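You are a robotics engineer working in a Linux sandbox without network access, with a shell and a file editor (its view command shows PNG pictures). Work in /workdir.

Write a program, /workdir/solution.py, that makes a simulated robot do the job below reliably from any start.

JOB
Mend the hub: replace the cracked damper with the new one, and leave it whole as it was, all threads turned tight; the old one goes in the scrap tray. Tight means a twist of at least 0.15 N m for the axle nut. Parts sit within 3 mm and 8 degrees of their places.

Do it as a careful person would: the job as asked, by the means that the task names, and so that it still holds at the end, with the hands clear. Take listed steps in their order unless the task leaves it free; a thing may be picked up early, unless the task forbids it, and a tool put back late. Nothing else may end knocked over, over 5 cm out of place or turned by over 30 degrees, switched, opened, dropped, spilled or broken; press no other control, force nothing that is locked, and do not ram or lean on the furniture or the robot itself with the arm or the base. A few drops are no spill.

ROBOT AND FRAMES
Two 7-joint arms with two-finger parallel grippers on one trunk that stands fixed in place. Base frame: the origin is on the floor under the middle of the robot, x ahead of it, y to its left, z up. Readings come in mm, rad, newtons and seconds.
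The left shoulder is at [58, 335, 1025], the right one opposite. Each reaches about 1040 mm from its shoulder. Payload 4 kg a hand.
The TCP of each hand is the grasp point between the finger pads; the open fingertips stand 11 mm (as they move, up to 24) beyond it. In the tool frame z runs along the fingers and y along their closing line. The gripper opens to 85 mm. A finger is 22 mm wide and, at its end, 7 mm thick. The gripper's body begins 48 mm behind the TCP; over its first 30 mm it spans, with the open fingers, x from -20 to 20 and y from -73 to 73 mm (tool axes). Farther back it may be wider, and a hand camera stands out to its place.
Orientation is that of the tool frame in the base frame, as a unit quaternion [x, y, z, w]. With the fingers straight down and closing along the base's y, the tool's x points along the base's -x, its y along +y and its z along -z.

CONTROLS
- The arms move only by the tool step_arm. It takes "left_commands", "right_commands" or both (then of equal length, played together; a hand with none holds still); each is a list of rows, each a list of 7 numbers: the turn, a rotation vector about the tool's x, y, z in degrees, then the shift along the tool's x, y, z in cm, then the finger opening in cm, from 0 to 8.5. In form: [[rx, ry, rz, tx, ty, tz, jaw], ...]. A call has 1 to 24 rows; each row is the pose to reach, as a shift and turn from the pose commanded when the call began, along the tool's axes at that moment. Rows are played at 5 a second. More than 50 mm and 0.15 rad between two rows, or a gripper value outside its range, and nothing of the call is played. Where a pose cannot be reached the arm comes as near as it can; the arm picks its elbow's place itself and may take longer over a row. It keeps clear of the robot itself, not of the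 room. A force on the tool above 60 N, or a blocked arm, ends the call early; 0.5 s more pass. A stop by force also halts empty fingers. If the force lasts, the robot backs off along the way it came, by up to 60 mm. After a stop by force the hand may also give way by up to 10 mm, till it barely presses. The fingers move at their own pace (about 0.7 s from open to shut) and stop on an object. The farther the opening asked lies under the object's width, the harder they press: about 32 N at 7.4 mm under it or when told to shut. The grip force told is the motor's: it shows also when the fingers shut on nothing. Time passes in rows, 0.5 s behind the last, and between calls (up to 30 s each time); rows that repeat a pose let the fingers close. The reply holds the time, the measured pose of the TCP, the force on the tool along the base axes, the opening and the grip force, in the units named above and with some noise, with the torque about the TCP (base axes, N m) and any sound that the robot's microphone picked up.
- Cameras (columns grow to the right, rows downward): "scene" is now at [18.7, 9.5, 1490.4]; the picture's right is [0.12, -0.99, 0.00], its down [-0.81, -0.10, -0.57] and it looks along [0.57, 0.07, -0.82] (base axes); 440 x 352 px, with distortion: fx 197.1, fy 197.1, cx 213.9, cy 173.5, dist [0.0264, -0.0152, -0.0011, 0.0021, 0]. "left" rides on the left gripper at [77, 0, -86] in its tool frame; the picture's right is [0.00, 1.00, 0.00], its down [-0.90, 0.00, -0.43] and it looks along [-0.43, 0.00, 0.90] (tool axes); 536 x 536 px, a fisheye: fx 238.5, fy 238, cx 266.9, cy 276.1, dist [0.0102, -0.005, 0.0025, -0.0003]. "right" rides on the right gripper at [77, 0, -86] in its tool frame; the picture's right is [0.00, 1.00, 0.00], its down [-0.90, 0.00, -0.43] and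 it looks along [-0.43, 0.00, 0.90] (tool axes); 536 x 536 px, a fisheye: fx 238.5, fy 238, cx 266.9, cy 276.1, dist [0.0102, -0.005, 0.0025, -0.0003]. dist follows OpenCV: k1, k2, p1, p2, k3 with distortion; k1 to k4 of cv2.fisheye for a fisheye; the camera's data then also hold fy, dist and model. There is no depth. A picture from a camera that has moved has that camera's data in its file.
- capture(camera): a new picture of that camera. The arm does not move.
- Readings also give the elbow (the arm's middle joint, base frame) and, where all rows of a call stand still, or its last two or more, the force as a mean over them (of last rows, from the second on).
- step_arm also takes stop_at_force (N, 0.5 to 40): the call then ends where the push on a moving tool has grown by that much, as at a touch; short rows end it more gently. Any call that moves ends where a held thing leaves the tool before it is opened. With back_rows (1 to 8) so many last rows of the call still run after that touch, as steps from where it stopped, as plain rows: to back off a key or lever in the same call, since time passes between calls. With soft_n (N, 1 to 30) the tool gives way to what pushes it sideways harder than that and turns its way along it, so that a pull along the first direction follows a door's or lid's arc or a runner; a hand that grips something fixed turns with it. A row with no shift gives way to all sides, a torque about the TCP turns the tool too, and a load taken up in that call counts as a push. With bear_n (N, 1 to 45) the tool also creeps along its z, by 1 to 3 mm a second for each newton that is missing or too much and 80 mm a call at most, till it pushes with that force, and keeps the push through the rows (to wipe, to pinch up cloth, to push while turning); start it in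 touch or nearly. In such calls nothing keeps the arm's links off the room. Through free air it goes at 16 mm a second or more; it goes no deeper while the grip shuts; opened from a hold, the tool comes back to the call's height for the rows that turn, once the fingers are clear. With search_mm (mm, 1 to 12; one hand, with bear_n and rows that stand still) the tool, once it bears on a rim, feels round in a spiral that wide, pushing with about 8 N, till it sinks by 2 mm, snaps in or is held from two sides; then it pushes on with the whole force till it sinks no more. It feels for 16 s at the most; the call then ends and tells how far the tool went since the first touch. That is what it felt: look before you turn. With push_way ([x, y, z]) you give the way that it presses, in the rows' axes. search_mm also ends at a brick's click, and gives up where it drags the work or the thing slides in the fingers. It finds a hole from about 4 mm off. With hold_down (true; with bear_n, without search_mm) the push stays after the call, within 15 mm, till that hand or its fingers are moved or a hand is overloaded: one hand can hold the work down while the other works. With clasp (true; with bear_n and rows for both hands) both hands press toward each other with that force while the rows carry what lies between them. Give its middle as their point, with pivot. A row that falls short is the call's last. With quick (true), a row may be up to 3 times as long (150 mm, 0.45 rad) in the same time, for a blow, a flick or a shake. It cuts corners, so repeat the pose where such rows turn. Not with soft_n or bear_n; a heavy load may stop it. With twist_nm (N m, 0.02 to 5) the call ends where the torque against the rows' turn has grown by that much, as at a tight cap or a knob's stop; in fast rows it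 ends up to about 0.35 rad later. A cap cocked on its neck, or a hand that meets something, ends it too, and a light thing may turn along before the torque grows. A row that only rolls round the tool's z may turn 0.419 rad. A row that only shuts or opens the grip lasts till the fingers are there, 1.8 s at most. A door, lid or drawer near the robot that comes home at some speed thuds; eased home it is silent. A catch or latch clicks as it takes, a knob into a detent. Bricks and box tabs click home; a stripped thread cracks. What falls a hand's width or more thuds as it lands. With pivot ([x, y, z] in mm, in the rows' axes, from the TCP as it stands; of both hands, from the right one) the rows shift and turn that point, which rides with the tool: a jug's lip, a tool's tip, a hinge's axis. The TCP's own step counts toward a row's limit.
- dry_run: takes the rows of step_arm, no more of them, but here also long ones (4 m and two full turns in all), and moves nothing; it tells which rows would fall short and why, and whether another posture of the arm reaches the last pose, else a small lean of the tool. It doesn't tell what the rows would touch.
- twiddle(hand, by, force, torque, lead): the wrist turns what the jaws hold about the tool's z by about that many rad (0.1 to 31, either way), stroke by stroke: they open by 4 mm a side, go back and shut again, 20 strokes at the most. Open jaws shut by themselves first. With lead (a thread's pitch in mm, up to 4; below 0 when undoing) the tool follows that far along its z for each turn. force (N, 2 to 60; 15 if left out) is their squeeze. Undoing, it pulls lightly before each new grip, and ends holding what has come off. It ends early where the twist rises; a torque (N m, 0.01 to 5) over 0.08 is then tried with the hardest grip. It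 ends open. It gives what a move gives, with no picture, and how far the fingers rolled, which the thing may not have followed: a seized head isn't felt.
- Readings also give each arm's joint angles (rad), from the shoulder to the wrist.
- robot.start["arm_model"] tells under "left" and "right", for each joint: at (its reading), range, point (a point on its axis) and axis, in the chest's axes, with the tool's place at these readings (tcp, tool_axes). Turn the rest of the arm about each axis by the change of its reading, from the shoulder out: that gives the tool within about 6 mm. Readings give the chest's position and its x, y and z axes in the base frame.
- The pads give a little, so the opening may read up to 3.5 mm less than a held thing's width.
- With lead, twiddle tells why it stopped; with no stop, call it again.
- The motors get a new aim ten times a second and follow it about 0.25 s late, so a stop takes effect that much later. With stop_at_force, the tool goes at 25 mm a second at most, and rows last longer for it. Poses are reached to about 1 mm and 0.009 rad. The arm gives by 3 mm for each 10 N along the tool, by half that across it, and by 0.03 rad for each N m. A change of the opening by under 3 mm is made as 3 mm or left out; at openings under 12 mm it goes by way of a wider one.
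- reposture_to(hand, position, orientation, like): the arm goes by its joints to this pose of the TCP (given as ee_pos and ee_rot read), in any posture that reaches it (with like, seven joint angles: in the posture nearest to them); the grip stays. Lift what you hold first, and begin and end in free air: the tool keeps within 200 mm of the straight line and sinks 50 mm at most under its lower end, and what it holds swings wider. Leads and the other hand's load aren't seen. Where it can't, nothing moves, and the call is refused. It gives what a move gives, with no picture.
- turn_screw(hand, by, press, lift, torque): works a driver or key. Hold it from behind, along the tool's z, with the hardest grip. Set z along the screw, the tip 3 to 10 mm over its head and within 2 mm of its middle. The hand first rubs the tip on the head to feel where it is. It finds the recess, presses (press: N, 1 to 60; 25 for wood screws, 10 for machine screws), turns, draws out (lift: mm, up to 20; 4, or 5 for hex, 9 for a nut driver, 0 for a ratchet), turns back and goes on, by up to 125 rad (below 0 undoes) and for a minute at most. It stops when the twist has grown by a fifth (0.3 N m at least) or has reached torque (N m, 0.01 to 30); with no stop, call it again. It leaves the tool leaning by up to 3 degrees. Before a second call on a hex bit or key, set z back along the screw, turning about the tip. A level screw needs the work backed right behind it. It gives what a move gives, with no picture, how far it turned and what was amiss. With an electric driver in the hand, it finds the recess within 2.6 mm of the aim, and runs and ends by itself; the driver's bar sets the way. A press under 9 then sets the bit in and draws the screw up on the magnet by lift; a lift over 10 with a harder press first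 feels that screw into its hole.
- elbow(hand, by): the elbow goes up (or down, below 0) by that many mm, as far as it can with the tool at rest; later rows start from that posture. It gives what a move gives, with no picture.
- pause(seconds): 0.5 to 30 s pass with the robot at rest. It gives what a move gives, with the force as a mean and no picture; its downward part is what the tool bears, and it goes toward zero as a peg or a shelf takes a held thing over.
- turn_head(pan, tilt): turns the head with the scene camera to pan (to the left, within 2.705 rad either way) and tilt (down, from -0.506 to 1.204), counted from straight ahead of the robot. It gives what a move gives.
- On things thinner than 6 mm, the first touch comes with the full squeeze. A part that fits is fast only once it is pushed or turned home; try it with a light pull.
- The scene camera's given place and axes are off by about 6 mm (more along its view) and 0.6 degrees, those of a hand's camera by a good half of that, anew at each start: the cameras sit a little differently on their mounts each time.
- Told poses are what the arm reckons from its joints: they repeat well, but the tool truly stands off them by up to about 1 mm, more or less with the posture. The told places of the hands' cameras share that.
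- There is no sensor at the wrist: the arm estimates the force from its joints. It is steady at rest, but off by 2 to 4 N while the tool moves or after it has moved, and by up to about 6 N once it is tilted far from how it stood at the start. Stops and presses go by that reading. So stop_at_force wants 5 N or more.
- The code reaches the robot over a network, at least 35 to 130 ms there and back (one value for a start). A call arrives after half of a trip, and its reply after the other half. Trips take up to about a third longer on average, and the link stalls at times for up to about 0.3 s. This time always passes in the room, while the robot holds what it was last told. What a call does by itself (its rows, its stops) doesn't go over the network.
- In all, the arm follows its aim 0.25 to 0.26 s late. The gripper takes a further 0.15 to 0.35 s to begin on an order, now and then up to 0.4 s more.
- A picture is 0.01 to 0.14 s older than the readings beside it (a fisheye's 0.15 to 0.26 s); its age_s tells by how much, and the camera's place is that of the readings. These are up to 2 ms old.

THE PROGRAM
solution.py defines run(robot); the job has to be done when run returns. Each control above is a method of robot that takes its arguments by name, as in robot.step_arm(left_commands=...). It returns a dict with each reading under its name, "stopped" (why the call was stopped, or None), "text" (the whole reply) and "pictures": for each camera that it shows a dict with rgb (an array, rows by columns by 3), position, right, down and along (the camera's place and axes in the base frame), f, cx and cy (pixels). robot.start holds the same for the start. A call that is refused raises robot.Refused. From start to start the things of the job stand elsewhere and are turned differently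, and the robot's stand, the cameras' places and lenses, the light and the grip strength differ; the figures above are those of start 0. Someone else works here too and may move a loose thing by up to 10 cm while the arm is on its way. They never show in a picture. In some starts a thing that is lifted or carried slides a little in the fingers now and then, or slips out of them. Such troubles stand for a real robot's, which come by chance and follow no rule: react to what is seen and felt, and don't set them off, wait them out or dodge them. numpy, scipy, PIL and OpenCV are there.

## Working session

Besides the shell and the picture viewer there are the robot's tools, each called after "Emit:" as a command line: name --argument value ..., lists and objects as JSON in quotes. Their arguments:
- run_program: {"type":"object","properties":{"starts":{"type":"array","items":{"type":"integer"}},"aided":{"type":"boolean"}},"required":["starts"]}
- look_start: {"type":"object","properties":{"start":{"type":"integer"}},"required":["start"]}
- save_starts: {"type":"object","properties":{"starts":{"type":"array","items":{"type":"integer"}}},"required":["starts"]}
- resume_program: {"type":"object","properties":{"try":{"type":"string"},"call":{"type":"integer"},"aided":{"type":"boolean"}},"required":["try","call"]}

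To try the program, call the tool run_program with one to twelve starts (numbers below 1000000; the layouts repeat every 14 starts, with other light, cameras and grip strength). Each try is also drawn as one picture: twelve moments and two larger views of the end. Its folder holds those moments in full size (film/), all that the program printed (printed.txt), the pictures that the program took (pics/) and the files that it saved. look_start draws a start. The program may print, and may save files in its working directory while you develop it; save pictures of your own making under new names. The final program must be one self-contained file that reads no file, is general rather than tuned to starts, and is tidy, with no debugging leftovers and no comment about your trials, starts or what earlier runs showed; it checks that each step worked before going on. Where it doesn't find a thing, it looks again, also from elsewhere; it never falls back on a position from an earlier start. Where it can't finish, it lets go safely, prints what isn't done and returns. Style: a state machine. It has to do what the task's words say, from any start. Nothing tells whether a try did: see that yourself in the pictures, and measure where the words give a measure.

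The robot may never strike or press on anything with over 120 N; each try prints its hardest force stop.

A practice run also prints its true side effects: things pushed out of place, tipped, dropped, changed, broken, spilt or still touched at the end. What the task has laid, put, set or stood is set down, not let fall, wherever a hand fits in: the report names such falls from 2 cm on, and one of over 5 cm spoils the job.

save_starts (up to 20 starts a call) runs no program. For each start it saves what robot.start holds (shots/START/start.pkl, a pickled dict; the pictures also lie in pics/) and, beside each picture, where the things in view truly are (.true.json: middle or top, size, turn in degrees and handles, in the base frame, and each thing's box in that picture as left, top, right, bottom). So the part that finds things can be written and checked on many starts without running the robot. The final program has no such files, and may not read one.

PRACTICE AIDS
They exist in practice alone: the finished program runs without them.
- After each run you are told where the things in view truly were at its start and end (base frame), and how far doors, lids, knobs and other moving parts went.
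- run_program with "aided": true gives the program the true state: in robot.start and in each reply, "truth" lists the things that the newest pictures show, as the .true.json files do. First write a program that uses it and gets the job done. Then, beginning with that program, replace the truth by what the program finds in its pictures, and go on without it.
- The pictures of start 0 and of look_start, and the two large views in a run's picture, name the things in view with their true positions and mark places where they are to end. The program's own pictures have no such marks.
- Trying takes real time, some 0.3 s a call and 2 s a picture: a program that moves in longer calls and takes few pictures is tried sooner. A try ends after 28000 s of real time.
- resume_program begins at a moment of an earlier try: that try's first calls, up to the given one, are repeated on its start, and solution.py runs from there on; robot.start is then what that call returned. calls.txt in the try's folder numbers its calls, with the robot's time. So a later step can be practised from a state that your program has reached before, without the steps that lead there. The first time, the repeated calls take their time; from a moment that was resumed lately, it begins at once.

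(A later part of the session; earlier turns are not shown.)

```bash
cd /workdir && cat dev/p5_job.py
```

```text
# ---------------------------------------------------------------- the job

class Job:
    """The state machine. Each state is a method that returns the next one, or None at the end."""

    def __init__(self, robot):
        self.robot = robot
        self.arms = [Arm(robot, hand) for hand in ("left", "right")]
        self.arm, self.helper = self.arms
        self.bench = None
        self.views = [View(picture) for picture in robot.start["pictures"].values()]
        self.part = None            # the part that the present state works on
        self.held = None            # the part in the fingers
        self.askew = None           # (its pose, the hand's pose) if it was not taken in the working grip
        self.aside = 0.0            # how far it sits off the TCP, along the tool's x
        self.misfit = False         # it would not go home in this grip
        self.helping = False        # the other hand is out to turn the carrier over
        self.lost = {}              # for each missing part, where it was last known to be
        self.hub_yaw = None         # the hand's yaw for work on the axle
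        self.carrier_yaw = None     # the carrier's yaw as it was found
        self.grip_yaw = {}          # the hand's yaw when it set each part down
        self.shunned = []           # spots where a part could not be set down
        self.missed = []            # places and yaws of grips that failed
        self.nut_turns = 0.0        # how far the nut stands off its seat, in turns
        self.nut_tight = self.finished = False
        self.troubles = self.head_turns = 0

    def run(self):
        state = self.find_hub
        for _ in range(MAX_STATES):
            try:
                state = state()
            except Exception as trouble:
                print(f"{state.__name__}: {trouble}")
                self.troubles += 1
                state = self.recover if self.troubles <= MAX_TROUBLES else None
            if state is None:
                break
        self.leave()

    # -- helpers: moving

    def travel_height(self):
        hang = self.held.hang if self.held else FINGER_REACH + 1.0
        if self.askew and self.held:
            hang += 0.7 * self.held.radius
        return self.bench.origin[2] + AXLE_TOP + hang + MOST_SLIDE

    def rise(self):
        """Straight up, as far as the arm's reach allows, to where the hand clears the axle."""
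        arm, z = self.arm, self.travel_height()
        for height in (min(z, arm.ceiling()), z):
            if arm.aim[2] < height - 1.0:
                point = arm.within_reach(at_height(arm.aim, height), arm.yaw, arm.lean)
                arm.move(point, step=12.0 if self.held else 30.0)

    def travel(self, point, yaw, jaw=None, lean=0.0):
        """Up, across above everything with the fingers down, into the lean and down to the point."""
        arm = self.arm
        if arm.spare_reach(point, yaw, lean) < -0.5:
            raise Trouble("that place is out of reach")
        self.rise()
        if arm.lean:
            arm.move(arm.within_reach(arm.aim), lean=0.0, step=15.0)
        over = at_height(point, max(point[2], self.travel_height()))
        arm.move(arm.within_reach(over), yaw, 0.0, jaw, step=25.0 if self.held else 35.0)
        if lean:
            arm.move(arm.within_reach(over, yaw, lean), lean=lean, step=15.0)
        if np.linalg.norm(arm.aim - point) > 1.0:
            arm.move(point, step=20.0)

    def carry(self, point, yaw):
        """Bring the held part over this point, keeping it low so that it would not fall far."""
        arm = self.arm
        if arm.lean or arm.aim[2] > self.travel_height() + 50.0:
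            self.travel(arm.within_reach(at_height(point, self.travel_height())), yaw)
        poses = arm.line(at_height(point, arm.aim[2]), yaw, 0.0, step=18.0)
        needs = np.array([self.bench.carry_height(tcp, axes, self.held) for tcp, axes in poses])
        needs = np.minimum(np.maximum.accumulate(needs), np.maximum.accumulate(needs[::-1])[::-1])
        apart = np.abs(np.subtract.outer(*[np.arange(len(poses))] * 2))
        heights = (needs - 30.0 * np.maximum(apart - 1, 0)).max(1)
        arm.move(at_height(arm.aim, heights[0]), step=12.0)
        arm.follow([(at_height(tcp, z), axes) for (tcp, axes), z in zip(poses, heights)])

    def look_round(self, place=None):
        """Three pictures from above a place (the axle, if none), with the wrist turned between them."""
        arm, bench, views = self.arm, self.bench, []
        point = at_height(bench.origin if place is None else place, self.travel_height())
        point = arm.within_reach(point + heading(bench.yaw) * min(0.0, bench.leaflet_distance(point) - 85.0))
        side = 1.0 if arm.wrist_angle(point, arm.yaw) > 0 else -1.0
        for wrist in (110.0 * side, 0.0, -110.0 * side):
            self.travel(point, arm.yaw_for_wrist(point, wrist), None if self.held else WIDE_OPEN)
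            views.append(arm.look(PAST_CARRIER if self.held is CARRIER else PAST_FINGERS))
        return views

    def stand_aside(self, arm):
        wrist = np.clip(arm.wrist_angle(arm.aim, arm.yaw), -130.0, 130.0)
        arm.move(arm.home, arm.yaw_for_wrist(arm.home, wrist), 0.0)

    # -- helpers: planning

    def merit(self, tcp, yaw, lean, part):
        """How good a pose of the hand is, by the room round it and the wrist's ease; and that room."""
        gap = self.bench.hand_clearance(tcp, hand_axes(yaw, lean), part)
        strain = self.arm.strain(tcp, yaw)
        return min(gap, 15.0) - 0.02 * strain - max(0.0, strain - 135.0), gap

    def roomiest_yaw(self, tcp, yaws, part):
        return max(yaws, key=lambda yaw: self.merit(tcp, yaw, 0.0, part))

    def seat_yaw(self, part):
        """On a damper the jaws close along the ring, which keeps the hand off the axle."""
        if part in (OLD, NEW):
            inward = self.bench.pocket + 180.0
            return inward if self.arm.strain(self.bench.seat(part), inward) < 125.0 else self.bench.pocket
        return self.hub_yaw

    def parking_spot(self, part, keep_clear):
        """The roomiest place on the mat for a part that the hand reaches with its fingers down."""
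        points, gap, inset = self.bench.free_spots(part, keep_clear)
        spare = self.arm.spare_reach(points + (PLATE_TOP + part.hang) * UP)
        if not (spare >= 0).any():
            self.shunned = []
            raise Trouble(f"there is no room for the {part.name}")
        merit = np.minimum(gap, 25.0) + 0.15 * np.minimum(inset, 40.0) + 0.1 * np.minimum(spare, 50.0)
        merit -= 0.01 * level_distance(points, self.bench.origin)
        return points[np.where(spare >= 0, merit, -np.inf).argmax()]

    def room_for_carrier(self, part):
        """The spots to keep clear when this part is set down."""
        if part is not CARRIER and CARRIER in self.bench.fitted and NEW not in self.bench.fitted:
            return self.shunned + [(self.parking_spot(CARRIER, self.shunned), CARRIER.radius)]
        return self.shunned

    @staticmethod
    def righting(pose, yaw, lean):
        """For a grip at this yaw and lean: the lean that rights the part most, and the tilt that is left."""
        axis, period = pose.axes[:, 2], 180.0 if pose.part.reversible else 360.0
        if abs(axis @ heading(yaw + 90.0)) > 0.5:
            return lean, pose.tilt
        tip = np.degrees(np.arctan2(axis @ heading(yaw), axis[2])) % period
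        finals = [(np.clip(5.0 * round((lean - t) / 5.0), LEAST_LEAN / 2, MOST_LEAN), t) for t in (tip, tip - period)]
        return min(((final, abs(t + final - lean)) for final, t in finals), key=lambda option: option[1])

    def missed_yaws(self, point):
        return [yaw for place, yaw in self.missed if level_distance(place, point) < 10.0]

    def awkward_grip(self, pose):
        """The best way to take a part as it lies: the TCP's place, the yaw and the lean; or None."""
        part, options = pose.part, []
        level = min(pose.tilt, 180.0 - pose.tilt) < 9.0
        step = 15.0 if level else 90.0 if part.reversible and pose.tilt > 70.0 else 180.0
        # The fingertips stop just short of what the part rests on, or of the carrier's plate.
        up, room = (pose.axes[:, 2], part.waist - CARRIER_PLATE) if part is CARRIER else (UP, part.depth(pose.tilt))
        missed = self.missed_yaws(pose.centre)
        for turn, lean, aside in grid(np.arange(0.0, 360.0, step), np.arange(LEAST_LEAN, 41.0, 5.0), (-5, 0, 5)):
            yaw = pose.toward + turn
            axes = hand_axes(yaw, lean)
            slant = axes[:, 0] @ up
            bite = min((room - 1.5 - FINGER_HALF * abs(slant) + aside * slant) / max(-axes[:, 2] @ up, 0.1), 8.0)
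            tcp = pose.centre + axes @ [aside, 0.0, bite - fingertip_reach(part.width)]
            if bite > -1.5 and self.arm.spare_reach(tcp + 25.0 * UP, yaw, lean) > 0:
                final, left = self.righting(pose, yaw, lean)
                merit, gap = self.merit(tcp, yaw, lean, part)
                cost = (0.15 * max(left - 15.0, 0.0) + 0.04 * (abs(lean) + abs(final)) + 0.2 * abs(aside)
                        + 8.0 * sum(abs(wrap(yaw - other, 180.0)) < 25.0 for other in missed))
                options += [(min(merit, 6.0) + min(bite, 4.0) - cost, tcp, yaw, lean)] if gap > -1.0 else []
        return max(options, key=lambda option: option[0])[1:] if options else None

    # -- helpers: gripping

    def grasp(self, part, tcp, top, slack=2.5):
        self.shut_on(part, tcp, top, slack)
        self.lift(part)

    def shut_on(self, part, tcp, top, slack=2.5):
        """From above the part, whose top is at this height: sink round it and shut the jaws."""
        arm = self.arm
        arm.move(at_height(tcp, min(arm.aim[2], top + FINGER_REACH + 5.0)), step=20.0)
        if arm.feel_down(tcp[2], step=2.5) > tcp[2] + slack:
            raise Trouble(f"the fingers came down on something at the {part.name}")
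        arm.set_jaws(0.0)
        if not (arm.gripping and part.width - 5.5 < arm.width < part.width + 9.0):
            raise Trouble(f"the jaws did not shut on the {part.name}")
        self.aside = (tcp - arm.position) @ arm.axes[:, 0]

    def lift(self, part):
        arm = self.arm
        self.held = part
        self.bench.fitted.discard(part)
        self.bench.loose.pop(part, None)
        arm.move(arm.aim + 20.0 * UP, step=5.0)
        if not arm.gripping:
            raise Trouble(f"the {part.name} did not come along")

    def let_go(self):
        """Open the jaws; the part counts as lost until it is seen or felt in its place."""
        part = self.held
        self.lost[part] = self.arm.position
        self.held, self.askew, self.misfit = None, None, False
        self.arm.set_jaws(max(part.opening, self.arm.width + 10.0))

    def lose(self, part):
        if part in self.bench.loose:
            self.lost[part] = self.bench.loose.pop(part).centre

    def note(self, pose):
        self.bench.loose[pose.part] = pose
        self.lost.pop(pose.part, None)

    def see_standing(self, view, part, foot, span):
        """The pose of a part that should stand near `foot`, from a close look; None if it does not."""
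        if part is not CARRIER:
            pose = self.bench.refine(Pose.standing(part, foot), [view], (span, span, 0))
            centre = pose.centre + RIM_BIAS * heading(self.arm.yaw)
            return replace(pose, centre=centre) if pose.score > 0.8 * FAINT_FIT else None
        plate, yaw, score = fit_sprocket(view, foot + CARRIER_PLATE * UP, (span, span, 0))
        pose = Pose.standing(part, plate - CARRIER_PLATE * UP)
        return replace(pose, toward=bolt_yaw(view, plate, yaw), score=score) if score > HOLES_FIT else None

    def set_down(self, foot):
        """From above, stand the held part here; a close view of it, or None if something is in the way."""
        arm, part = self.arm, self.held
        tcp = foot + part.hang * UP
        arm.move(tcp + CARRY_HEIGHT * UP, step=20.0)
        arm.feel_down(tcp[2] + MOST_SLIDE, step=4.0)
        early = arm.feel_down(tcp[2] - 5.0) - tcp[2]
        if early > MOST_SLIDE:
            return None
        # After an early touch it has either slid in the fingers or stands on something.
        self.grip_yaw[part], doubtful = arm.yaw, self.misfit or early > 8.0
        self.let_go()
        arm.move(arm.within_reach(tcp + LOOK_HEIGHT * UP), step=15.0)
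        view = arm.look(BETWEEN_FINGERS)
        pose = self.see_standing(view, part, foot, 8.0)
        if pose and not doubtful:
            self.note(pose)
        return view

    def reach_nut(self):
        """Bring the fingers round the nut, at the height that its turns have brought it to."""
        arm = self.arm
        lift = THREAD_PITCH * np.clip(self.nut_turns, 0.0, THREAD_TURNS)
        tcp = self.bench.seat(NUT) + (NUT.hang - 0.5 + lift) * UP
        if np.linalg.norm(arm.aim - tcp) < 10.0:
            arm.move(tcp)
            return
        self.travel(tcp + 20.0 * UP, self.hub_yaw, NUT.opening)
        if arm.feel_down(tcp[2], step=2.5) > tcp[2] + 2.5:
            raise Trouble("the fingers came down on something at the nut")

    # -- states: finding things

    def find_hub(self):
        for guess in hub_candidates(self.views):
            self.arm, self.helper = sorted(self.arms, key=lambda a: level_distance(guess, a.shoulder))
            arm = self.arm
            self.stand_aside(self.helper)
            arm.go_home()
            stand = guess - 80.0 * heading(bearing(guess - arm.shoulder))
            stand = arm.within_reach(at_height(stand, BENCH_GUESS + 330.0))
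            arm.move(stand, arm.yaw_for_wrist(stand), jaw=WIDE_OPEN)
            overview = arm.look()
            for middle in [*hub_candidates([overview]), guess]:
                plate, yaw, score = fit_sprocket(overview, middle, (12, 12, 12))
                if score > HOLES_FIT:
                    self.bench, self.views = Bench(plate - PLATE_TOP * UP, yaw), [overview]
                    return self.measure_hub
        return self.look_elsewhere

    def look_elsewhere(self):
        pans = (0.0, 0.8, -0.8)
        if self.head_turns == len(pans):
            return None
        for arm in self.arms:
            self.stand_aside(arm)
        self.robot.turn_head(pan=pans[self.head_turns], tilt=0.9)
        self.head_turns += 1
        self.views = [View(self.robot.capture(camera=name)["pictures"][name]) for name in ("scene", "left", "right")]
        return self.find_hub

    def measure_hub(self):
        """Fix the hub's place and the camera's mount from all round, and the height by touch."""
        arm, bench = self.arm, self.bench
        views = self.look_round() + self.views
        sightings = []
        for view in views:
            plate, yaw, _ = fit_sprocket(view, bench.above(PLATE_TOP), (14, 14, 8), [bench.yaw])
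            sightings += sight_holes(view, plate, yaw)
        if len(sightings) < 16:
            raise Trouble("the sprocket's holes do not show well")
< truncated lines 292-406 >
...UP, foot[2] + part.height)
        return self.choose

    def park(self):
        """Set the held part down on a free spot of the mat."""
        part = self.held
        spot = self.parking_spot(part, self.room_for_carrier(part))
        yaws = [self.hub_yaw] if part is CARRIER else self.hub_yaw + np.arange(0.0, 360.0, 15.0)
        yaw = self.roomiest_yaw(spot + part.hang * UP, yaws, part)
        self.carry(spot, yaw)
        if self.set_down(spot):
            return self.choose
        self.shunned.append((spot, 10.0))
        return self.survey

    def fetch(self):
        """Look closely at a part that stands upright, and pick it up in the working grip."""
        arm, bench, part = self.arm, self.bench, self.part
        foot = bench.loose[part].foot
        tcp = foot + part.hang * UP
        on_axle = level_distance(foot, bench.origin) < 4.0
        period = 360.0 if part is CARRIER or on_axle else 60.0 if part is NUT else 15.0
        yaws = (self.hub_yaw if on_axle else self.grip_yaw.get(part, self.hub_yaw)) + np.arange(0.0, 360.0, period)
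        yaw = self.roomiest_yaw(tcp, yaws, part)
        cramped = not on_axle and bench.hand_clearance(tcp, hand_axes(yaw), part) < 0.0
        if cramped or arm.spare_reach(tcp + 25.0 * UP) < 0.0 or len(self.missed_yaws(foot)) > 1:
            return self.rescue
        self.travel(arm.within_reach(tcp + LOOK_HEIGHT * UP), yaw, part.opening)
        pose = self.see_standing(arm.look(BETWEEN_FINGERS), part, foot, 12.0)
        if pose is None:
            self.missed.append((foot, yaw))
            self.lose(part)
            return self.choose
        self.note(pose)
        if level_distance(pose.foot, foot) > 6.0:
            return self.fetch
        if part is CARRIER:
            arm.move(yaw=arm.yaw + wrap(pose.toward - arm.yaw, 90.0))
        foot = at_height(bench.origin, foot[2]) if on_axle else pose.foot
        self.grasp(part, foot + part.hang * UP, foot[2] + part.height)
        return self.choose

    def rescue(self):
        """Pick up a part that is tipped over, hemmed in or far off, or else what lies in its way."""
        arm, bench = self.arm, self.bench
        for part in [self.part, *bench.neighbours(bench.loose[self.part])]:
            pose = bench.loose[part]
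            grip = self.awkward_grip(pose)
            if grip:
                break
        else:
            return self.drag
        self.part, (tcp, yaw, lean) = part, grip
        self.travel(tcp + 25.0 * UP + max(0.0, min(35.0, arm.spare_reach(tcp + 25.0 * UP, yaw, lean))) * UP,
                    yaw, part.opening, lean)
        self.askew = (pose, tcp, yaw, lean)
        self.missed.append((pose.centre, yaw))
        self.grasp(part, tcp, pose.centre[2] + min(part.radius, 20.0), slack=7.0)
        self.missed.pop()
        return self.choose

    def drag(self):
        """Where the jaws cannot get round a part, lay the shut fingers on it and draw it into the open."""
        arm, bench, part = self.arm, self.bench, self.part
        pose = bench.loose[part]
        top = at_height(pose.centre, pose.centre[2] + part.depth(180.0 - pose.tilt) + FINGER_REACH)
        ways = pose.centre + heading(np.arange(0.0, 360.0, 15.0))[:, None] * np.array([[5.0], [15.0], [30.0]])
        room = np.minimum(bench.clearance(ways, part, above=pose.bottom + 3.0), bench.leaflet_distance(ways))
        merit = np.minimum(room, 40.0).mean(1) - 0.05 * level_distance(ways[:, -1], arm.shoulder)
        pull = ways[merit.argmax(), -1] - pose.centre
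        self.travel(top + 15.0 * UP, self.roomiest_yaw(top, bearing(pull) + 90.0 * np.arange(4), part), 0.0)
        self.lose(part)
        if arm.feel_down(top[2] - 8.0) > top[2] - 6.0:
            arm.play(arm.line(arm.aim + pull, arm.yaw, 0.0, step=3.0), bear_n=5.0)
            arm.resync()
        return self.choose

    def stand_up(self):
        """Set a part that is held askew down on the mat, as nearly upright as the hand can lean."""
        arm, bench, part = self.arm, self.bench, self.held
        pose, gripped, yaw, lean = self.askew
        final, tilt = self.righting(pose, yaw, lean)
        offset = (gripped - pose.centre) @ hand_axes(yaw, lean)
        tips = (offset + fingertips(part.width)) @ hand_axes(0.0, final).T
        height = max(part.depth(tilt), -tips[:, 2].min())
        options = []
        for spot, gap, inset in list(zip(*bench.free_spots(part, self.room_for_carrier(part))))[::7]:
            if arm.spare_reach(spot + (PLATE_TOP + part.hang) * UP) > 0:
                inward = bearing(arm.shoulder - spot)
                for swing in (-90.0, -60.0, 60.0, 90.0) if abs(final) > 30.0 else (-90.0, -45.0, 0.0, 45.0, 90.0):
                    tcp = spot + height * UP + hand_axes(inward + swing, final) @ offset
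                    roomy = min(bench.hand_clearance(tcp, hand_axes(inward + swing, final), part), 20.0)
                    spare = arm.spare_reach(np.array([tcp, at_height(tcp, self.travel_height())]),
                                            inward + swing, final).min()
                    merit = roomy + 0.3 * min(gap, 30.0) + 0.3 * min(inset, 50.0) - 0.03 * abs(spare - 170.0)
                    options += [(merit, tcp, inward + swing)] if roomy > 2.0 and spare > 0 else []
        if not options:
            self.shunned = []
            raise Trouble(f"there is no room to stand the {part.name} up")
        _, tcp, yaw = max(options, key=lambda option: option[0])
        self.travel(tcp + 35.0 * UP, yaw, lean=final)
        if arm.feel_down(tcp[2] - 3.0) > tcp[2] + 14.0:
            self.shunned.append((tcp, 25.0))
            raise Trouble(f"the {part.name} met something above the mat")
        self.let_go()
        return self.choose

    def take_by_pins(self):
        """Pick up a carrier that lies upside down."""
        arm, pose = self.arm, self.bench.loose[CARRIER]
        tcp = at_height(pose.centre, pose.bottom + UPTURNED.hang)
        self.travel(arm.within_reach(tcp + LOOK_HEIGHT * UP), arm.yaw_for_wrist(tcp), UPTURNED.opening)
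        view = arm.look(BETWEEN_FINGERS)
        plate, yaw, score = fit_sprocket(view, at_height(tcp, pose.bottom + UPTURNED_PLATE), (12, 12, 0))
        if score < HOLES_FIT:
            raise Trouble("the upturned carrier does not show")
        arm.move(yaw=arm.yaw + wrap(pin_yaw(view, plate, yaw) + 45.0 - arm.yaw, 90.0))
        self.shut_on(UPTURNED, at_height(plate, tcp[2]), pose.bottom + CARRIER.height)
        self.misfit = True
        self.lift(CARRIER)
        return self.hand_over

    def hand_over(self):
        """In front of the chest, the other hand takes the carrier by its rim and rolls it over."""
        arm, helper = self.arm, self.helper
        axes = np.column_stack([AHEAD, np.cross(arm.outward, AHEAD), arm.outward])
        rim = arm.meeting - (FLANGE_RADIUS + 3.0 + FINGER_REACH) * arm.outward
        helper.set_jaws(50.0)
        helper.reposture(rim - STAND_OFF * arm.outward, axes, LEVEL_POSTURE)
        self.helping = True
        self.travel(arm.meeting + (UPTURNED.hang - UPTURNED_PLATE + 1.0) * UP, bearing(-arm.outward))
        helper.aim_axes = axes
        helper.shift(rim - helper.position, step=15.0)
        helper.set_jaws(0.0)
        if not helper.pinching:
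            raise Trouble("the other hand did not get hold of the carrier")
        self.let_go()
        arm.move(arm.meeting + TURNING_ROOM * UP, step=15.0)
        helper.play([(rim, axes @ frame(-angle * axes[2, 1])) for angle in np.linspace(0.0, 180.0, 24)])
        return self.take_back

    def take_back(self):
        """Take the carrier from the other hand in the working grip, if it is still there."""
        arm = self.arm
        if not self.helper.pinching:
            return self.dismiss_helper
        arm.move(arm.meeting + TURNING_ROOM * UP, bearing(-arm.outward), jaw=CARRIER.opening)
        view = arm.look(BETWEEN_FINGERS)
        plate, yaw, score = fit_sprocket(view, arm.meeting, (24, 24, 8))
        if score < CLEAR_FIT:
            raise Trouble("the carrier does not show in the other hand")
        yaws = arm.yaw + (bolt_yaw(view, plate, yaw) - arm.yaw) % 90.0 - np.array([0.0, 90.0])
        arm.move(yaw=min(yaws, key=lambda y: arm.strain(plate, y)))
        foot = plate - CARRIER_PLATE * UP
        self.shut_on(CARRIER, foot + (CARRIER.hang + 2.0) * UP, foot[2] + CARRIER.height)
        self.held, self.misfit = CARRIER, True
        del self.lost[CARRIER]
        return self.dismiss_helper

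    def dismiss_helper(self):
        helper = self.helper
        helper.set_jaws(30.0)
        outward = self.arm.outward
        helper.shift(((self.arm.meeting - helper.aim) @ outward - CARRIER.radius - STAND_OFF) * outward, step=25.0)
        helper.go_home()
        self.helping = False
        return self.choose

    def scrap(self):
        """Stand the cracked damper in the middle of the tray."""
        bench = self.bench
        middle, along = bench.tray
        tcp = middle + (TRAY_FLOOR + OLD.hang) * UP
        yaw = self.roomiest_yaw(tcp, along + 90.0 * np.arange(4), OLD)
        self.carry(middle, yaw)
        view = self.set_down(middle + TRAY_FLOOR * UP)
        if not (view and bench.tray_floor_shows(view)):
            bench.tray = None
        return self.choose

    def fit(self):
        """Lower the held part onto the axle, or into the pocket, till it is home."""
        arm, bench, part = self.arm, self.bench, self.held
        seat = bench.seat(part) + (THREAD_PITCH * THREAD_TURNS if part is NUT else 0.0) * UP
        mouth = bench.origin[2] + {NEW: HUB_FACE, CARRIER: AXLE_TOP - 14.0}.get(part, AXLE_TOP)
        self.carry(seat, self.seat_yaw(part))
        self.misfit = True
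        offset, turn = self.see_carrier_held() if part is CARRIER else (self.aside * arm.axes[:, 0], 0.0)
        tcp = seat + part.hang * UP - frame(turn) @ offset
        entry = mouth + tcp[2] - seat[2]
        arm.move(at_height(tcp, min(arm.aim[2], entry + 16.0)), arm.yaw + turn, step=20.0)
        z = arm.feel_down(entry - 6.0)
        if z > entry - 3.0:
            z = arm.feel_for_hole(5.0)
        if tcp[2] + 22.0 < z < entry - 3.0:
            arm.feel_down(tcp[2] + 20.0, step=4.0)
        z = arm.feel_down(tcp[2] - 4.0)
        if tcp[2] + 8.0 < z < entry - 3.0:
            # It has caught on the axle's shoulder, or the carrier's pins stand on the dampers.
            if part is CARRIER and z < tcp[2] + 22.0:
                arm.wiggle()
            else:
                arm.feel_for_hole(2.0)
            z = arm.feel_down(tcp[2] - 4.0)
        if z > tcp[2] + (5.0 if part is NUT else 8.0):
            raise Trouble(f"the {part.name} stopped {z - tcp[2]:.0f} mm short of its seat")
        if part is not NUT:
            self.let_go()
            return self.feel_seat
        self.held, self.misfit, self.nut_turns = None, False, THREAD_TURNS
        bench.fitted.add(NUT)
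        return self.choose

    def see_carrier_held(self):
        """The carrier's offset in the fingers, and the turn that brings its pins over the dampers."""
        arm = self.arm
        plate = arm.position + (CARRIER_PLATE - CARRIER.hang) * UP
        yaws = arm.yaw + np.arange(-21.0, 22.0, 3.0)
        seen, yaw, score = fit_sprocket(arm.look(), plate - 4.0 * UP, (8, 8, 12), yaws, facing=arm.yaw + 180.0)
        if score < CLEAR_FIT:
            raise Trouble("the sprocket does not show in the fingers")
        return seen - plate, wrap(self.carrier_yaw - yaw, 90.0)

    def feel_seat(self):
        """Touch the top of the part just fitted, to feel that it is there and fully down."""
        arm, part = self.arm, self.part
        top = self.bench.seat(part)[2] + part.height + FINGER_REACH
        arm.move(at_height(arm.aim, top + 11.0), step=10.0)
        arm.set_jaws(2 * AXLE_RADIUS + 5.0)
        proud = arm.feel_down(top - 5.0) - top
        arm.move(at_height(arm.aim, top + 11.0))
        if abs(proud) > 2.0:
            raise Trouble(f"the {part.name} is felt {proud:+.0f} mm off its seat")
        del self.lost[part]
        self.bench.fitted.add(part)
        return self.choose

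    def tighten(self):
        """Run the nut down; it is tight when the twist rises after the thread's full length."""
        for _ in range(MAX_ROUNDS):
            self.reach_nut()
            stop, turns = self.arm.twiddle(1, NUT_TORQUE)
            self.nut_turns -= turns
            if "torque" in stop:
                self.nut_tight = self.nut_turns < 1.0
                return self.choose if self.nut_tight else self.undo_nut
            if self.nut_turns < -THREAD_TURNS / 2:
                break
        self.bench.fitted.discard(NUT)
        self.lost[NUT] = self.bench.origin
        raise Trouble("the nut turns without getting tight")

    def check(self):
        """Let go of the nut, and see once more that the cracked damper is in the tray."""
        self.arm.set_jaws(NUT.opening)
        self.take_stock(self.look_round())
        self.finished = self.bench.scrapped
        return None if self.finished else self.choose

    def recover(self):
        """After a trouble: free the fingers, get clear, and doubt the part that was being handled."""
        arm = self.arm
        if self.bench is None or self.bench.white is None:
            return self.look_elsewhere
        if self.held and not arm.gripping:
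            self.let_go()
        if self.helping:
            return self.dismiss_helper if self.held else self.take_back
        if not self.held and self.part:
            self.askew = None
            arm.set_jaws(max(self.part.opening, arm.width))
            self.lose(self.part)
        self.rise()
        return self.choose

    def leave(self):
        """Set down what is still held, take the hand away and say how things stand."""
        for step in (self.unload, self.rise, lambda: self.stand_aside(self.arm)) if self.bench else ():
            try:
                step()
            except Exception as trouble:
                print(f"leaving: {trouble}")
        if self.finished:
            print("The hub is mended.")
            return
        bench = self.bench or Bench(np.zeros(3), 0.0)
        undone = [f"the {part.name} is not fitted" for part in (NEW, *STACK) if part not in bench.fitted]
        undone += ["the nut is not tightened"] * (not self.nut_tight)
        undone += ["the cracked damper is not in the tray"] * (not bench.scrapped)
        print(f"Not done: {'; '.join(undone) or 'the last look at the work'}.")

    def unload(self):
        arm = self.arm
        if self.held and arm.gripping:
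            spot = self.parking_spot(self.held, ())
            self.travel(spot + (CARRY_HEIGHT + self.held.hang + self.held.radius) * UP, arm.yaw)
            arm.feel_down(spot[2] + FINGER_REACH - 5.0, step=3.0)
        self.held = None
        arm.set_jaws(max(arm.width + 12.0 * arm.gripping, NUT.opening))


def run(robot):
    Job(robot).run()
```

```bash
cd /workdir && sed -n 286,410p dev/p5_job.py
```

```text
        sightings = []
        for view in views:
            plate, yaw, _ = fit_sprocket(view, bench.above(PLATE_TOP), (14, 14, 8), [bench.yaw])
            sightings += sight_holes(view, plate, yaw)
        if len(sightings) < 16:
            raise Trouble("the sprocket's holes do not show well")
        _, plate, yaw, _ = calibrate(sightings, bench.above(PLATE_TOP), bench.yaw, 20.0)
        yaws = bolt_yaw(views[1], plate, yaw) + 90.0 * np.arange(4)
        self.hub_yaw = self.carrier_yaw = min(yaws, key=lambda y: arm.strain(plate, y))

        top = plate[2] - PLATE_TOP + AXLE_TOP + FINGER_REACH
        arm.move(at_height(plate, top + 18.0), self.hub_yaw, jaw=0.0)
        touched = arm.feel_down(top - 20.0)
        arm.move(at_height(plate, touched + 18.0))
        if touched < top - 17.0:
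            raise Trouble("the axle was not felt")
        arm.mount, plate, _, misfit = calibrate(sightings, plate + (touched - top) * UP, yaw, 0.05)
        if misfit > 1.0:
            raise Trouble("the views of the hub disagree")
        bench.origin, bench.yaw = plate - PLATE_TOP * UP, self.hub_yaw
        bench.measure_mat(views)
        self.lost[NEW] = bench.origin
        self.take_stock(views)
        return self.choose

    def take_stock(self, views):
        """Bring the places of the tray and the loose parts up to date, and go after the lost ones."""
        bench = self.bench
        bench.find_tray(views)
        for part, pose in list(bench.loose.items()):
            if 0.0 < bench.refine(pose, views, (3, 3, 0), (1.0,)).score < FAINT_FIT / 2:
                self.lose(part)
        for part in sorted(self.lost, key=lambda p: -p.radius):
            for guess in bench.guesses(part, views)[:3]:
                pose = bench.pose_near(part, self.look_round(guess.centre), guess.centre, 8.0)
                if pose.score > CLEAR_FIT:
                    self.note(pose)
                    break

    def survey(self):
        """Look for what is missing: first where it was, then from all over the mat."""
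        bench = self.bench
        corners = bench.origin + grid(*np.transpose([bench.low + 60.0, bench.high - 60.0])) @ frame(bench.yaw).T
        for place in [*self.lost.values(), bench.origin, *corners]:
            self.take_stock(self.look_round(place))
            if bench.tray and not self.lost:
                return self.choose
        self.troubles += MAX_TROUBLES // 2
        raise Trouble(f"not found: {', '.join(part.name for part in self.lost) or 'scrap tray'}")

    def find_cracked(self):
        """With the carrier off: which of the four dampers is the brown, cracked one."""
        arm, bench = self.arm, self.bench
        self.travel(at_height(bench.origin, self.travel_height()), self.hub_yaw, jaw=WIDE_OPEN)
        view = arm.look()
        stump = replace(OLD, body=((OLD.radius, HUB_FACE - OLD.seat, OLD.height),))
        dampers = []
        for direction in self.carrier_yaw + 45.0 + 90.0 * np.arange(4):
            foot = bench.above(OLD.seat) + POCKET_RING * heading(direction)
            points, tangents = Pose.standing(stump, foot).outline(view.eye)
            foot = foot + best_shift(lambda s: view.edge_score(points, tangents, s), (3, 3, 0))[0]
            red = np.median(view.colours(circle(foot + OLD.height * UP, 11.0)[0])[:, 1])
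            dampers.append((red, wrap(bearing(foot - bench.origin) - direction), direction))
        dampers.sort()
        if dampers[-1][0] - dampers[-2][0] < 0.08:
            self.hub_yaw = min((self.hub_yaw - 90.0, self.hub_yaw + 90.0), key=lambda y: arm.strain(bench.origin, y))
            raise Trouble("no damper stands out as the cracked one")
        turn = float(np.median([d[1] for d in dampers]))
        self.carrier_yaw += turn
        bench.pocket = dampers[-1][2] + turn
        return self.choose

    # -- states: handling

    def choose(self):
        """The next step, from where the parts are."""
        bench = self.bench
        if self.askew:
            return self.stand_up
        if self.lost or bench.tray is None:
            return self.survey
        strays = [part for part, pose in bench.loose.items() if not (part is OLD and bench.scrapped)
                  and (pose.tilt or pose.bottom > bench.origin[2] + 2.0)]
        if NEW in bench.fitted and bench.scrapped:
            wanted = next((part for part in STACK if part not in bench.fitted), None)
        elif OLD in bench.fitted:
            wanted = next((part for part in STACK[::-1] if part in bench.fitted), OLD)
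        else:
            wanted = NEW if bench.scrapped else OLD
        self.part = self.held or next(iter(strays), wanted)
        if self.held:
            if self.held is not wanted or self.misfit or strays or OLD in bench.fitted:
                return self.park
            return self.scrap if wanted is OLD else self.fit
        if self.part is None:
            return self.check if self.nut_tight else self.tighten
        if self.part in bench.loose:
            tilt = bench.loose[self.part].tilt
            return self.take_by_pins if self.part is CARRIER and tilt > 135.0 else self.rescue if tilt else self.fetch
        if self.part is OLD and bench.pocket is None:
            return self.find_cracked
        return self.undo_nut if self.part is NUT else self.take_off

    def undo_nut(self):
        for attempt in range(MAX_ROUNDS):
            self.reach_nut()
            stop, turns = self.arm.twiddle(-1, 0.6 + 0.2 * attempt)
            self.nut_turns += turns
            if "come off" in stop:
                self.aside = 0.0
                self.lift(NUT)
                return self.choose
        raise Trouble("the nut does not come off")

    def take_off(self):
        part, bench = self.part, self.bench
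        if part is CARRIER:
            self.take_stock(self.look_round())
        foot = bench.seat(part)
        self.travel(at_height(foot, self.travel_height()), self.seat_yaw(part), part.opening)
        self.grasp(part, foot + part.hang * UP, foot[2] + part.height)
        return self.choose

    def park(self):
        """Set the held part down on a free spot of the mat."""
```

```bash
cd /workdir && cat dev/p1_model.py && cat dev/wrap.py
```

```text
"""Mend the hub: strip it, swap the cracked damper, rebuild it and tighten the nut.

Lengths are in mm and angles in degrees, in the base frame. The "yaw" of a hand is the
level direction in which its camera looks while the fingers point down; its "lean" tips
the wrist toward that direction, about the jaws' closing line.
"""
from dataclasses import dataclass, replace

import cv2
import numpy as np
from scipy.optimize import least_squares
from scipy.spatial.transform import Rotation

AHEAD, LEFT, UP = np.eye(3)

# Build of the hub and the things round it; heights count from the bench top.
BENCH_GUESS = 740.0     # a usual bench height, to aim the first look; it is then measured
AXLE_RADIUS, AXLE_TOP = 6.0, 134.0
HUB_RADIUS, HUB_FACE, FOOT_HALF, FOOT_TOP = 62.0, 51.0, 57.0, 12.0
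POCKET_RING = 33.0      # the dampers, and the carrier's pins and bolts, stand on this circle
PLATE_TOP = 72.5        # upper face of the sprocket
BOLT_RADIUS, BOLT_TOP = 6.5, 77.5
HOLE_RING, HOLE_RADIUS = 54.3, 6.75
HOLE_ANGLES = 22.5 + 45.0 * np.arange(8)
THREAD_PITCH, THREAD_TURNS = 1.25, 6.1
NUT_TORQUE = 0.4        # N m; the job asks for 0.15 at least
TRAY_HALF, TRAY_RIM, TRAY_FLOOR = np.array([54.0, 41.5]), 26.0, 4.0
LEAFLET_LEAN = 0.45     # it leans away by this much for each mm of height

WIDE_OPEN = 85.0
FINGER_HALF = 11.0      # half a finger's width
FINGER_REACH = 24.0     # the shut fingertips stand this far beyond the TCP
LEAST_LEAN, MOST_LEAN = -40.0, 70.0
CARRY_HEIGHT = 48.0     # a part is carried this high at least: just over all that is loose
CARRY_GAP = 12.0        # and this far clear of the rest, sideways
MOST_SLIDE = 17.0       # it can slide down this far in the fingers and still be held
LEVEL_POSTURE = (0.1, 0.6, 0.0, 2.2, -1.7, 1.5, 1.1)    # of an arm that points across the chest, with room to roll
STAND_OFF = 120.0       # it waits this far from the carrier that it is to turn over,
TURNING_ROOM = 110.0    # while the working hand then waits this far above it
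LOOK_HEIGHT = 50.0      # a close look is taken from this far above the grip
RIM_BIAS = 0.8          # in such a look, rounded rims make a part seem this much nearer
# How far toward the fingers a hand camera's view is free, as the slope of a ray from its axis.
BETWEEN_FINGERS, PAST_FINGERS, PAST_CARRIER = 0.35, 0.05, -0.47
# Least scores of an outline in the pictures: for a guess, a find, the tray and the sprocket's holes.
FAINT_FIT, CLEAR_FIT, TRAY_FIT, HOLES_FIT = 0.19, 0.26, 0.38, 0.45
MAX_STATES, MAX_TROUBLES, MAX_ROUNDS = 130, 9, 8

# Least and most brightness, redness and yellowness of a colour, as logarithms against the mat.
DARK = ((-3.0, -0.12, -0.15), (-0.35, 0.2, 0.17))
STEEL = ((-0.8, -0.1, -0.1), (1.2, 0.14, 0.18))
RED = ((-3.0, 0.42, -0.2), (1.0, 3.0, 0.35))
BROWN = ((-1.6, 0.17, 0.15), (-0.05, 0.6, 0.8))
GOLD = ((-0.6, 0.03, 0.22), (1.0, 0.28, 0.65))
YELLOW = ((-1.0, 0.1, 0.4), (1.0, 0.6, 3.0))


@dataclass(frozen=True)
class Part:
    name: str
    colour: tuple
    body: tuple     # stacked cylinders (radius, bottom, top), from the part's foot
    rings: tuple    # radii of the circles that show on its ends
    skin: tuple     # circles (radius, height) inside it, which show its colour
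    waist: float    # the height on it that is best for the jaws
    seat: float     # height of its foot when it is fitted
    hang: float     # how far its foot hangs under the TCP in the working grip
    width: float    # what the jaws read in that grip
    opening: float  # the jaws' opening to come down round it
    rests: tuple    # the tilts at which it can lie on a flat top

    @property
    def radius(self):
        return max(r for r, _, _ in self.body)

    @property
    def height(self):
        return self.body[-1][2]

    @property
    def reversible(self):
        return len(self.body) == 1

    def depth(self, tilt):
        """How far its lowest point lies under its waist at this tilt."""
        rims = [(0.0, 0.0)] + [(r, z) for r, *ends in self.body for z in ends]
        return max(r * np.sin(np.radians(tilt)) + (self.waist - z) * np.cos(np.radians(tilt)) for r, z in rims)


NUT = Part("axle nut", DARK, body=((13, 0, 2), (10.2, 2, 13)), rings=(6,), skin=((10, 1), (8, 9)),
           waist=7.5, seat=119.0, hang=27.5, width=18.8, opening=38.0, rests=(0, 106, 180))
SPACER = Part("axle spacer", STEEL, body=((11.5, 0, 18.6),), rings=(6.5,), skin=((9, 1), (9, 17.6)),
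              waist=9.3, seat=100.4, hang=25.5, width=22.9, opening=40.0, rests=(0, 90))
SHIELD = Part("dust shield", RED, body=((20, 0, 6.5), (17, 9.3, 9.5)), rings=(6.5,), skin=((17, 3), (11, 7)),
              waist=3.5, seat=90.0, hang=23.2, width=39.6, opening=56.0, rests=(0, 90, 180))
CARRIER = Part("sprocket carrier", GOLD, body=((46, 18, 22), (71, 22, 24.5), (23, 24.5, 42)), rings=(6.5,),
               skin=((49, 23), (64, 23)), waist=33.0, seat=48.0, hang=47.3, width=46.1, opening=60.0, rests=(0, 180))
UPTURNED = replace(CARRIER, hang=41.0, width=75.0, opening=WIDE_OPEN)     # its grip by two opposite pins
OLD = Part("cracked damper", BROWN, body=((14, 0, 24),), rings=(6.5, 8.3), skin=((11, 5), (11, 19)),
           waist=12.0, seat=38.0, hang=37.6, width=24.9, opening=42.0, rests=(0, 90))
NEW = replace(OLD, name="new damper", colour=DARK)
STACK = (CARRIER, SHIELD, SPACER, NUT)
CARRIER_PLATE = PLATE_TOP - CARRIER.seat    # the upper face of its sprocket, over its foot
UPTURNED_PLATE = CARRIER.height - CARRIER.body[1][1]
FLANGE_RADIUS, PIN_RADIUS = CARRIER.body[0][0], 4.5


class Trouble(Exception):
    """A step did not work; the job looks at where things are and goes on."""


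# ---------------------------------------------------------------- geometry

def wrap(angle, period=360.0):
    return (angle + period / 2) % period - period / 2


def heading(angle):
    a = np.radians(angle)
    return np.stack([np.cos(a), np.sin(a), np.zeros_like(a)], -1)


def bearing(vector):
    return float(np.degrees(np.arctan2(vector[1], vector[0])))


def at_height(point, z):
    return np.array([point[0], point[1], z], float)


def level_distance(a, b):
    return np.linalg.norm((np.asarray(a) - b)[..., :2], axis=-1)


def frame(yaw, tilt=0.0):
    """Axes (as columns) of a frame turned by yaw, with its z tilted toward that heading."""
    return Rotation.from_euler("ZY", [yaw, tilt], degrees=True).as_matrix()


def grid(xs, ys, zs=(0.0,)):
    return np.stack(np.meshgrid(xs, ys, zs, indexing="ij"), -1).reshape(-1, 3).astype(float)


def box_distance(points, centre, yaw, half):
    """Level distance from points to a rectangle, below zero inside it."""
    over = np.abs((points - centre) @ frame(yaw))[..., :2] - half
    return np.linalg.norm(np.maximum(over, 0), axis=-1) + np.minimum(over.max(-1), 0)


def circle(centre, radius, count=24):
    """Points on a level circle, and its tangents there."""
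    angles = np.arange(count) * 360.0 / count
    return centre + radius * heading(angles), heading(angles + 90.0)


def hidden(points, eye, body, foot=np.zeros(3)):
    """Which points a stack of upright cylinders hides from the eye."""
    points = points - foot
    ray = eye - foot - points
    rise = np.where(np.abs(ray[..., 2]) < 1e-6, 1e-6, ray[..., 2])
    nearest = -(points[..., :2] * ray[..., :2]).sum(-1) / ((ray[..., :2] ** 2).sum(-1) + 1e-9)
    result = np.zeros(points.shape[:-1], bool)
    for radius, bottom, top in body:
        ends = np.clip([(z - points[..., 2]) / rise for z in (bottom + 0.05, top - 0.05)], 0, 1)
        low, high = ends.min(0), ends.max(0)
        closest = points + np.clip(nearest, low, high)[..., None] * ray
        result |= (high > low) & (np.linalg.norm(closest[..., :2], axis=-1) < radius - 0.3)
    return result


@dataclass(frozen=True, eq=False)
class Pose:
    """How a part lies: the point of its axis at its waist, and that axis's tilt toward a heading."""
    part: Part
    centre: np.ndarray
    toward: float = 0.0
    tilt: float = 0.0
    score: float = 0.0      # how well the pictures show it so

    @classmethod
    def standing(cls, part, foot):
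        return cls(part, foot + part.waist * UP)

    @property
    def axes(self):
        return frame(self.toward, self.tilt)

    @property
    def foot(self):
        return self.centre - self.part.waist * self.axes[:, 2]

    @property
    def bottom(self):
        return self.centre[2] - self.part.depth(self.tilt)

    def nudged(self, turn):
        """The pose after a small turn (a rotation vector in its own axes) about its centre."""
        axis = self.axes @ Rotation.from_rotvec(turn, degrees=True).apply(UP)
        return replace(self, toward=bearing(axis), tilt=float(np.degrees(np.arccos(np.clip(axis[2], -1, 1)))))

    def skin(self):
        return self.foot + np.vstack([circle(z * UP, r, 10)[0] for r, z in self.part.skin]) @ self.axes.T

    def outline(self, eye):
        """The part's edges that the eye can see: points and tangents."""
        part, foot, axes = self.part, self.foot, self.axes
        local = (eye - foot) @ axes
        away = np.hypot(local[0], local[1])
        edges = [circle(z * UP, r, 16) for r in part.rings for z in (part.body[0][1], part.height)]
        for radius, bottom, top in part.body:
            edges += [circle(top * UP, radius), circle(bottom * UP, radius)]
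            heights = np.arange(bottom + 2.0, top, 3.0)[:, None] * UP
            if away > radius:
                swing = np.degrees(np.arccos(radius / away))
                edges += [(heights + radius * heading(bearing(local) + side), np.tile(UP, (len(heights), 1)))
                          for side in (-swing, swing)]
        points, tangents = (np.vstack(e) for e in zip(*edges))
        seen = ~hidden(points, local, part.body)
        return foot + points[seen] @ axes.T, tangents[seen] @ axes.T




# ======== test wrapper
import pickle as _pk, time as _tm, builtins as _bi, traceback as _tb
DROPS=@DROPS@
_log=None
def _L(*a): _bi.print(*a,file=_log,flush=True)
_prev=[None]
def print(*a):
    _L('PRINT',*a); t=str(a[0]).replace('; the commanded pose is now the measured one','')[:100]
    if 'injected' not in t and t!=_prev[0]: _bi.print(t)
    _prev[0]=t
def _fmt(x):
    if isinstance(x,Pose): return f"<{x.part.name} {np.round(x.centre,1)} to {x.toward:.0f} tilt {x.tilt:.0f} s {x.score:.2f}>"
    if isinstance(x,Part): return x.name
    if isinstance(x,np.ndarray): return str(np.round(x,3 if x.size==6 else 1)) if x.size<7 else '[..]'
    if isinstance(x,float): return f'{x:.2f}'
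    if isinstance(x,(list,tuple)): return '('+', '.join(_fmt(y) for y in x[:5])+')'
    if isinstance(x,View): return 'V'
    return str(x)[:40]
class _Guard:
    def __init__(s,r,calls=1100,secs=1500):
        s._r=r; s._n=0; s._max=calls; s._t=_tm.time()+secs; s.start=r.start; s.Refused=r.Refused; s._last={}; s.job=None
        s.rng=np.random.default_rng(int(r.start['pictures']['scene']['rgb'].sum())+abs(DROPS)); s.drops=0; s.next=s.rng.integers(1,4); s.lifts=0
    def inject(s,kw):
        j=s.job; key=j.arm.hand+'_commands'
        if DROPS<=0 or s.drops>=4 or not j.held or j.askew or key not in kw or len(kw)>1: return None
        if DROPS>=90:
            if j.held is not CARRIER or s.drops or s.state!='park': return None
            rows=kw[key]; P=[j.arm.aim+j.arm.aim_axes@(10*np.array(r[3:6])) for r in rows]
            if np.linalg.norm((P[-1]-P[0])[:2])<40: return None
            off=s.rng.uniform(6,60); f=off/np.linalg.norm((P[-1]-P[0])[:2]); row=[0,0,0,*(j.arm.aim_axes.T@at_height((P[-1]-P[0])*f,0)/10).tolist(),0]
            s.drops+=1; _L('INJECT',j.held.name,round(off)); _bi.print('inject',round(off))
            return {key:[[x/2 for x in row],row,row,row,row[:6]+[6.5]]}
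        if s.state not in ('park','fit','scrap') or s.lifts<s.next: return None
        rows=kw[key]; P=[j.arm.aim+j.arm.aim_axes@(10*np.array(r[3:6])) for r in rows]
        if np.linalg.norm((P[-1]-P[0])[:2])<40: return None
        d=level_distance(np.array(P),j.bench.origin)
        i=int(s.rng.integers(min(len(d),23))); rows=[list(r) for r in rows[:i+1]]; rows.append(rows[-1][:6]+[j.held.opening/10])
        s.drops+=1; s.next=s.lifts+s.rng.integers(2,4); _L('INJECT',j.held.name,np.round(d[i])); _bi.print('inject',j.held.name,round(d[i]),'h',round(P[i][2]-j.held.hang-j.bench.origin[2]))
        return {key:rows}
    def __getattr__(s,k):
        f=getattr(s._r,k)
        def g(**kw):
            s._n+=1
            if s._n>s._max or _tm.time()>s._t: raise SystemExit('watchdog')
            inj=s.inject(kw) if k=='step_arm' else None
            r=f(**(inj or kw))
            if inj: r=dict(r,stopped='the held thing left the tool (injected)')
            if k=='capture':
                b=s.job.bench
                _pk.dump(dict(r,state=s._last,mount=s.job.arm.mount,bench=b and dict(vars(b),fitted=[p.name for p in b.fitted],loose={p.name:(q.centre,q.toward,q.tilt) for p,q in b.loose.items()}),lost=[p.name for p in s.job.lost],held=s.job.held and s.job.held.name),open(f'c{s._n:03d}.pkl','wb'))
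                _L(s._n,'capture',[(t['name'],t['centre'],t['yaw'],t['tilt']) for t in r.get('truth',[]) if 'centre' in t and any(n in t['name'] for n in ('damper','axle','shield','carrier','tray'))])
            else:
                s._last={a:b for a,b in r.items() if a!='pictures'}
                h=kw.get('hand') or ('left' if 'left_commands' in kw else 'right')
                ex=[t[:110] for t in r['text'].split('\n') if not t.startswith(('left_','right_','clock','chest','head','left joints allow','right joints allow'))]
                if h+'_ee_pos' in r: _L(s._n,k,h,r['clock'],r[h+'_ee_pos'],'F',r[h+'_force'],'Tz',r[h+'_wrist_torque'][2],'w',r[h+'_gripper_width'],r[h+'_grip_force'],'j',np.round(r[h+'_joint angles'][2:],2).tolist(),'el',np.round(r[h+'_elbow']).tolist(),ex)
            return r
        return g
_run=run
def run(robot):
    global _log
    _log=open('log.txt','w'); g=_Guard(robot); t=_tm.time(); seq=[]
    def state(f,n):
        def w(self):
            g.job=self; g.state=n; _L('==',n,self.part.name if self.part else '',g._n)
            if n in('survey','rescue','drag','hand_over'): seq.append(n)
            if DROPS>=90 and n=='find_cracked': raise SystemExit('reached find_cracked')
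            try: return f(self)
            except Trouble: raise
            except Exception: _L(_tb.format_exc()); _bi.print('BUG',_tb.format_exc()[-500:]); raise
        w.__name__=n; return w
    for n in 'find_hub look_elsewhere measure_hub survey find_cracked undo_nut take_off park fetch rescue drag stand_up take_by_pins hand_over take_back dismiss_helper scrap fit feel_seat tighten check recover leave'.split(): setattr(Job,n,state(getattr(Job,n),n))
    def trace(c,n,args=True):
        f=getattr(c,n) if c else globals()[n]
        def w(*a,**k):
            t0=_tm.process_time(); r=f(*a,**k)
            if n=='lift': g.lifts+=1
            _L('   .',n,_fmt(a[1:]) if args else '','->',_fmt(r),f'{_tm.process_time()-t0:.1f}s'); return r
        setattr(c,n,w) if c else globals().__setitem__(n,w)
    for n in 'see_standing note awkward_grip parking_spot see_carrier_held set_down lift'.split(): trace(Job,n)
    for n in 'guesses find_tray tray_floor_shows'.split(): trace(Bench,n,False)
    for n in 'feel_down feel_for_hole wiggle twiddle'.split(): trace(Arm,n)
    trace(None,'calibrate',False); trace(None,'fit_sprocket',False)
    _gr=Job.grasp; cnt=[0]
    def gr(self,part,tcp,top,slack=2.5):
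        if DROPS<0 and not self.askew and cnt[0]<3 and g.rng.random()<(0.5 if part in (SPACER,CARRIER) else 0.2):
            hi={NUT:6.5,SPACER:13,SHIELD:3.5,CARRIER:12,OLD:7,NEW:7}[part]; s=g.rng.uniform(0.65*hi,hi); tcp=tcp+s*UP; cnt[0]+=1
            _L('SLIDE',part.name,s); _bi.print('slide',g.state,part.name,round(s,1))
        return _gr(self,part,tcp,top,slack)
    Job.grasp=gr
    _pn=Bench.pose_near
    def pn(self,part,views,centre,span):
        r=_pn(self,part,views,centre,span)
        if span>7: _L('   . second look',_fmt(r))
        return r
    Bench.pose_near=pn
    try: _run(g)
    except SystemExit as e: _bi.print(e)
    except Exception: _L(_tb.format_exc()); _bi.print(_tb.format_exc()[-700:])
    _bi.print('calls',g._n,'real',round(_tm.time()-t),'surveys',seq.count('survey'),'rescues',seq.count('rescue'),'drags',seq.count('drag'),'flips',seq.count('hand_over'))
```

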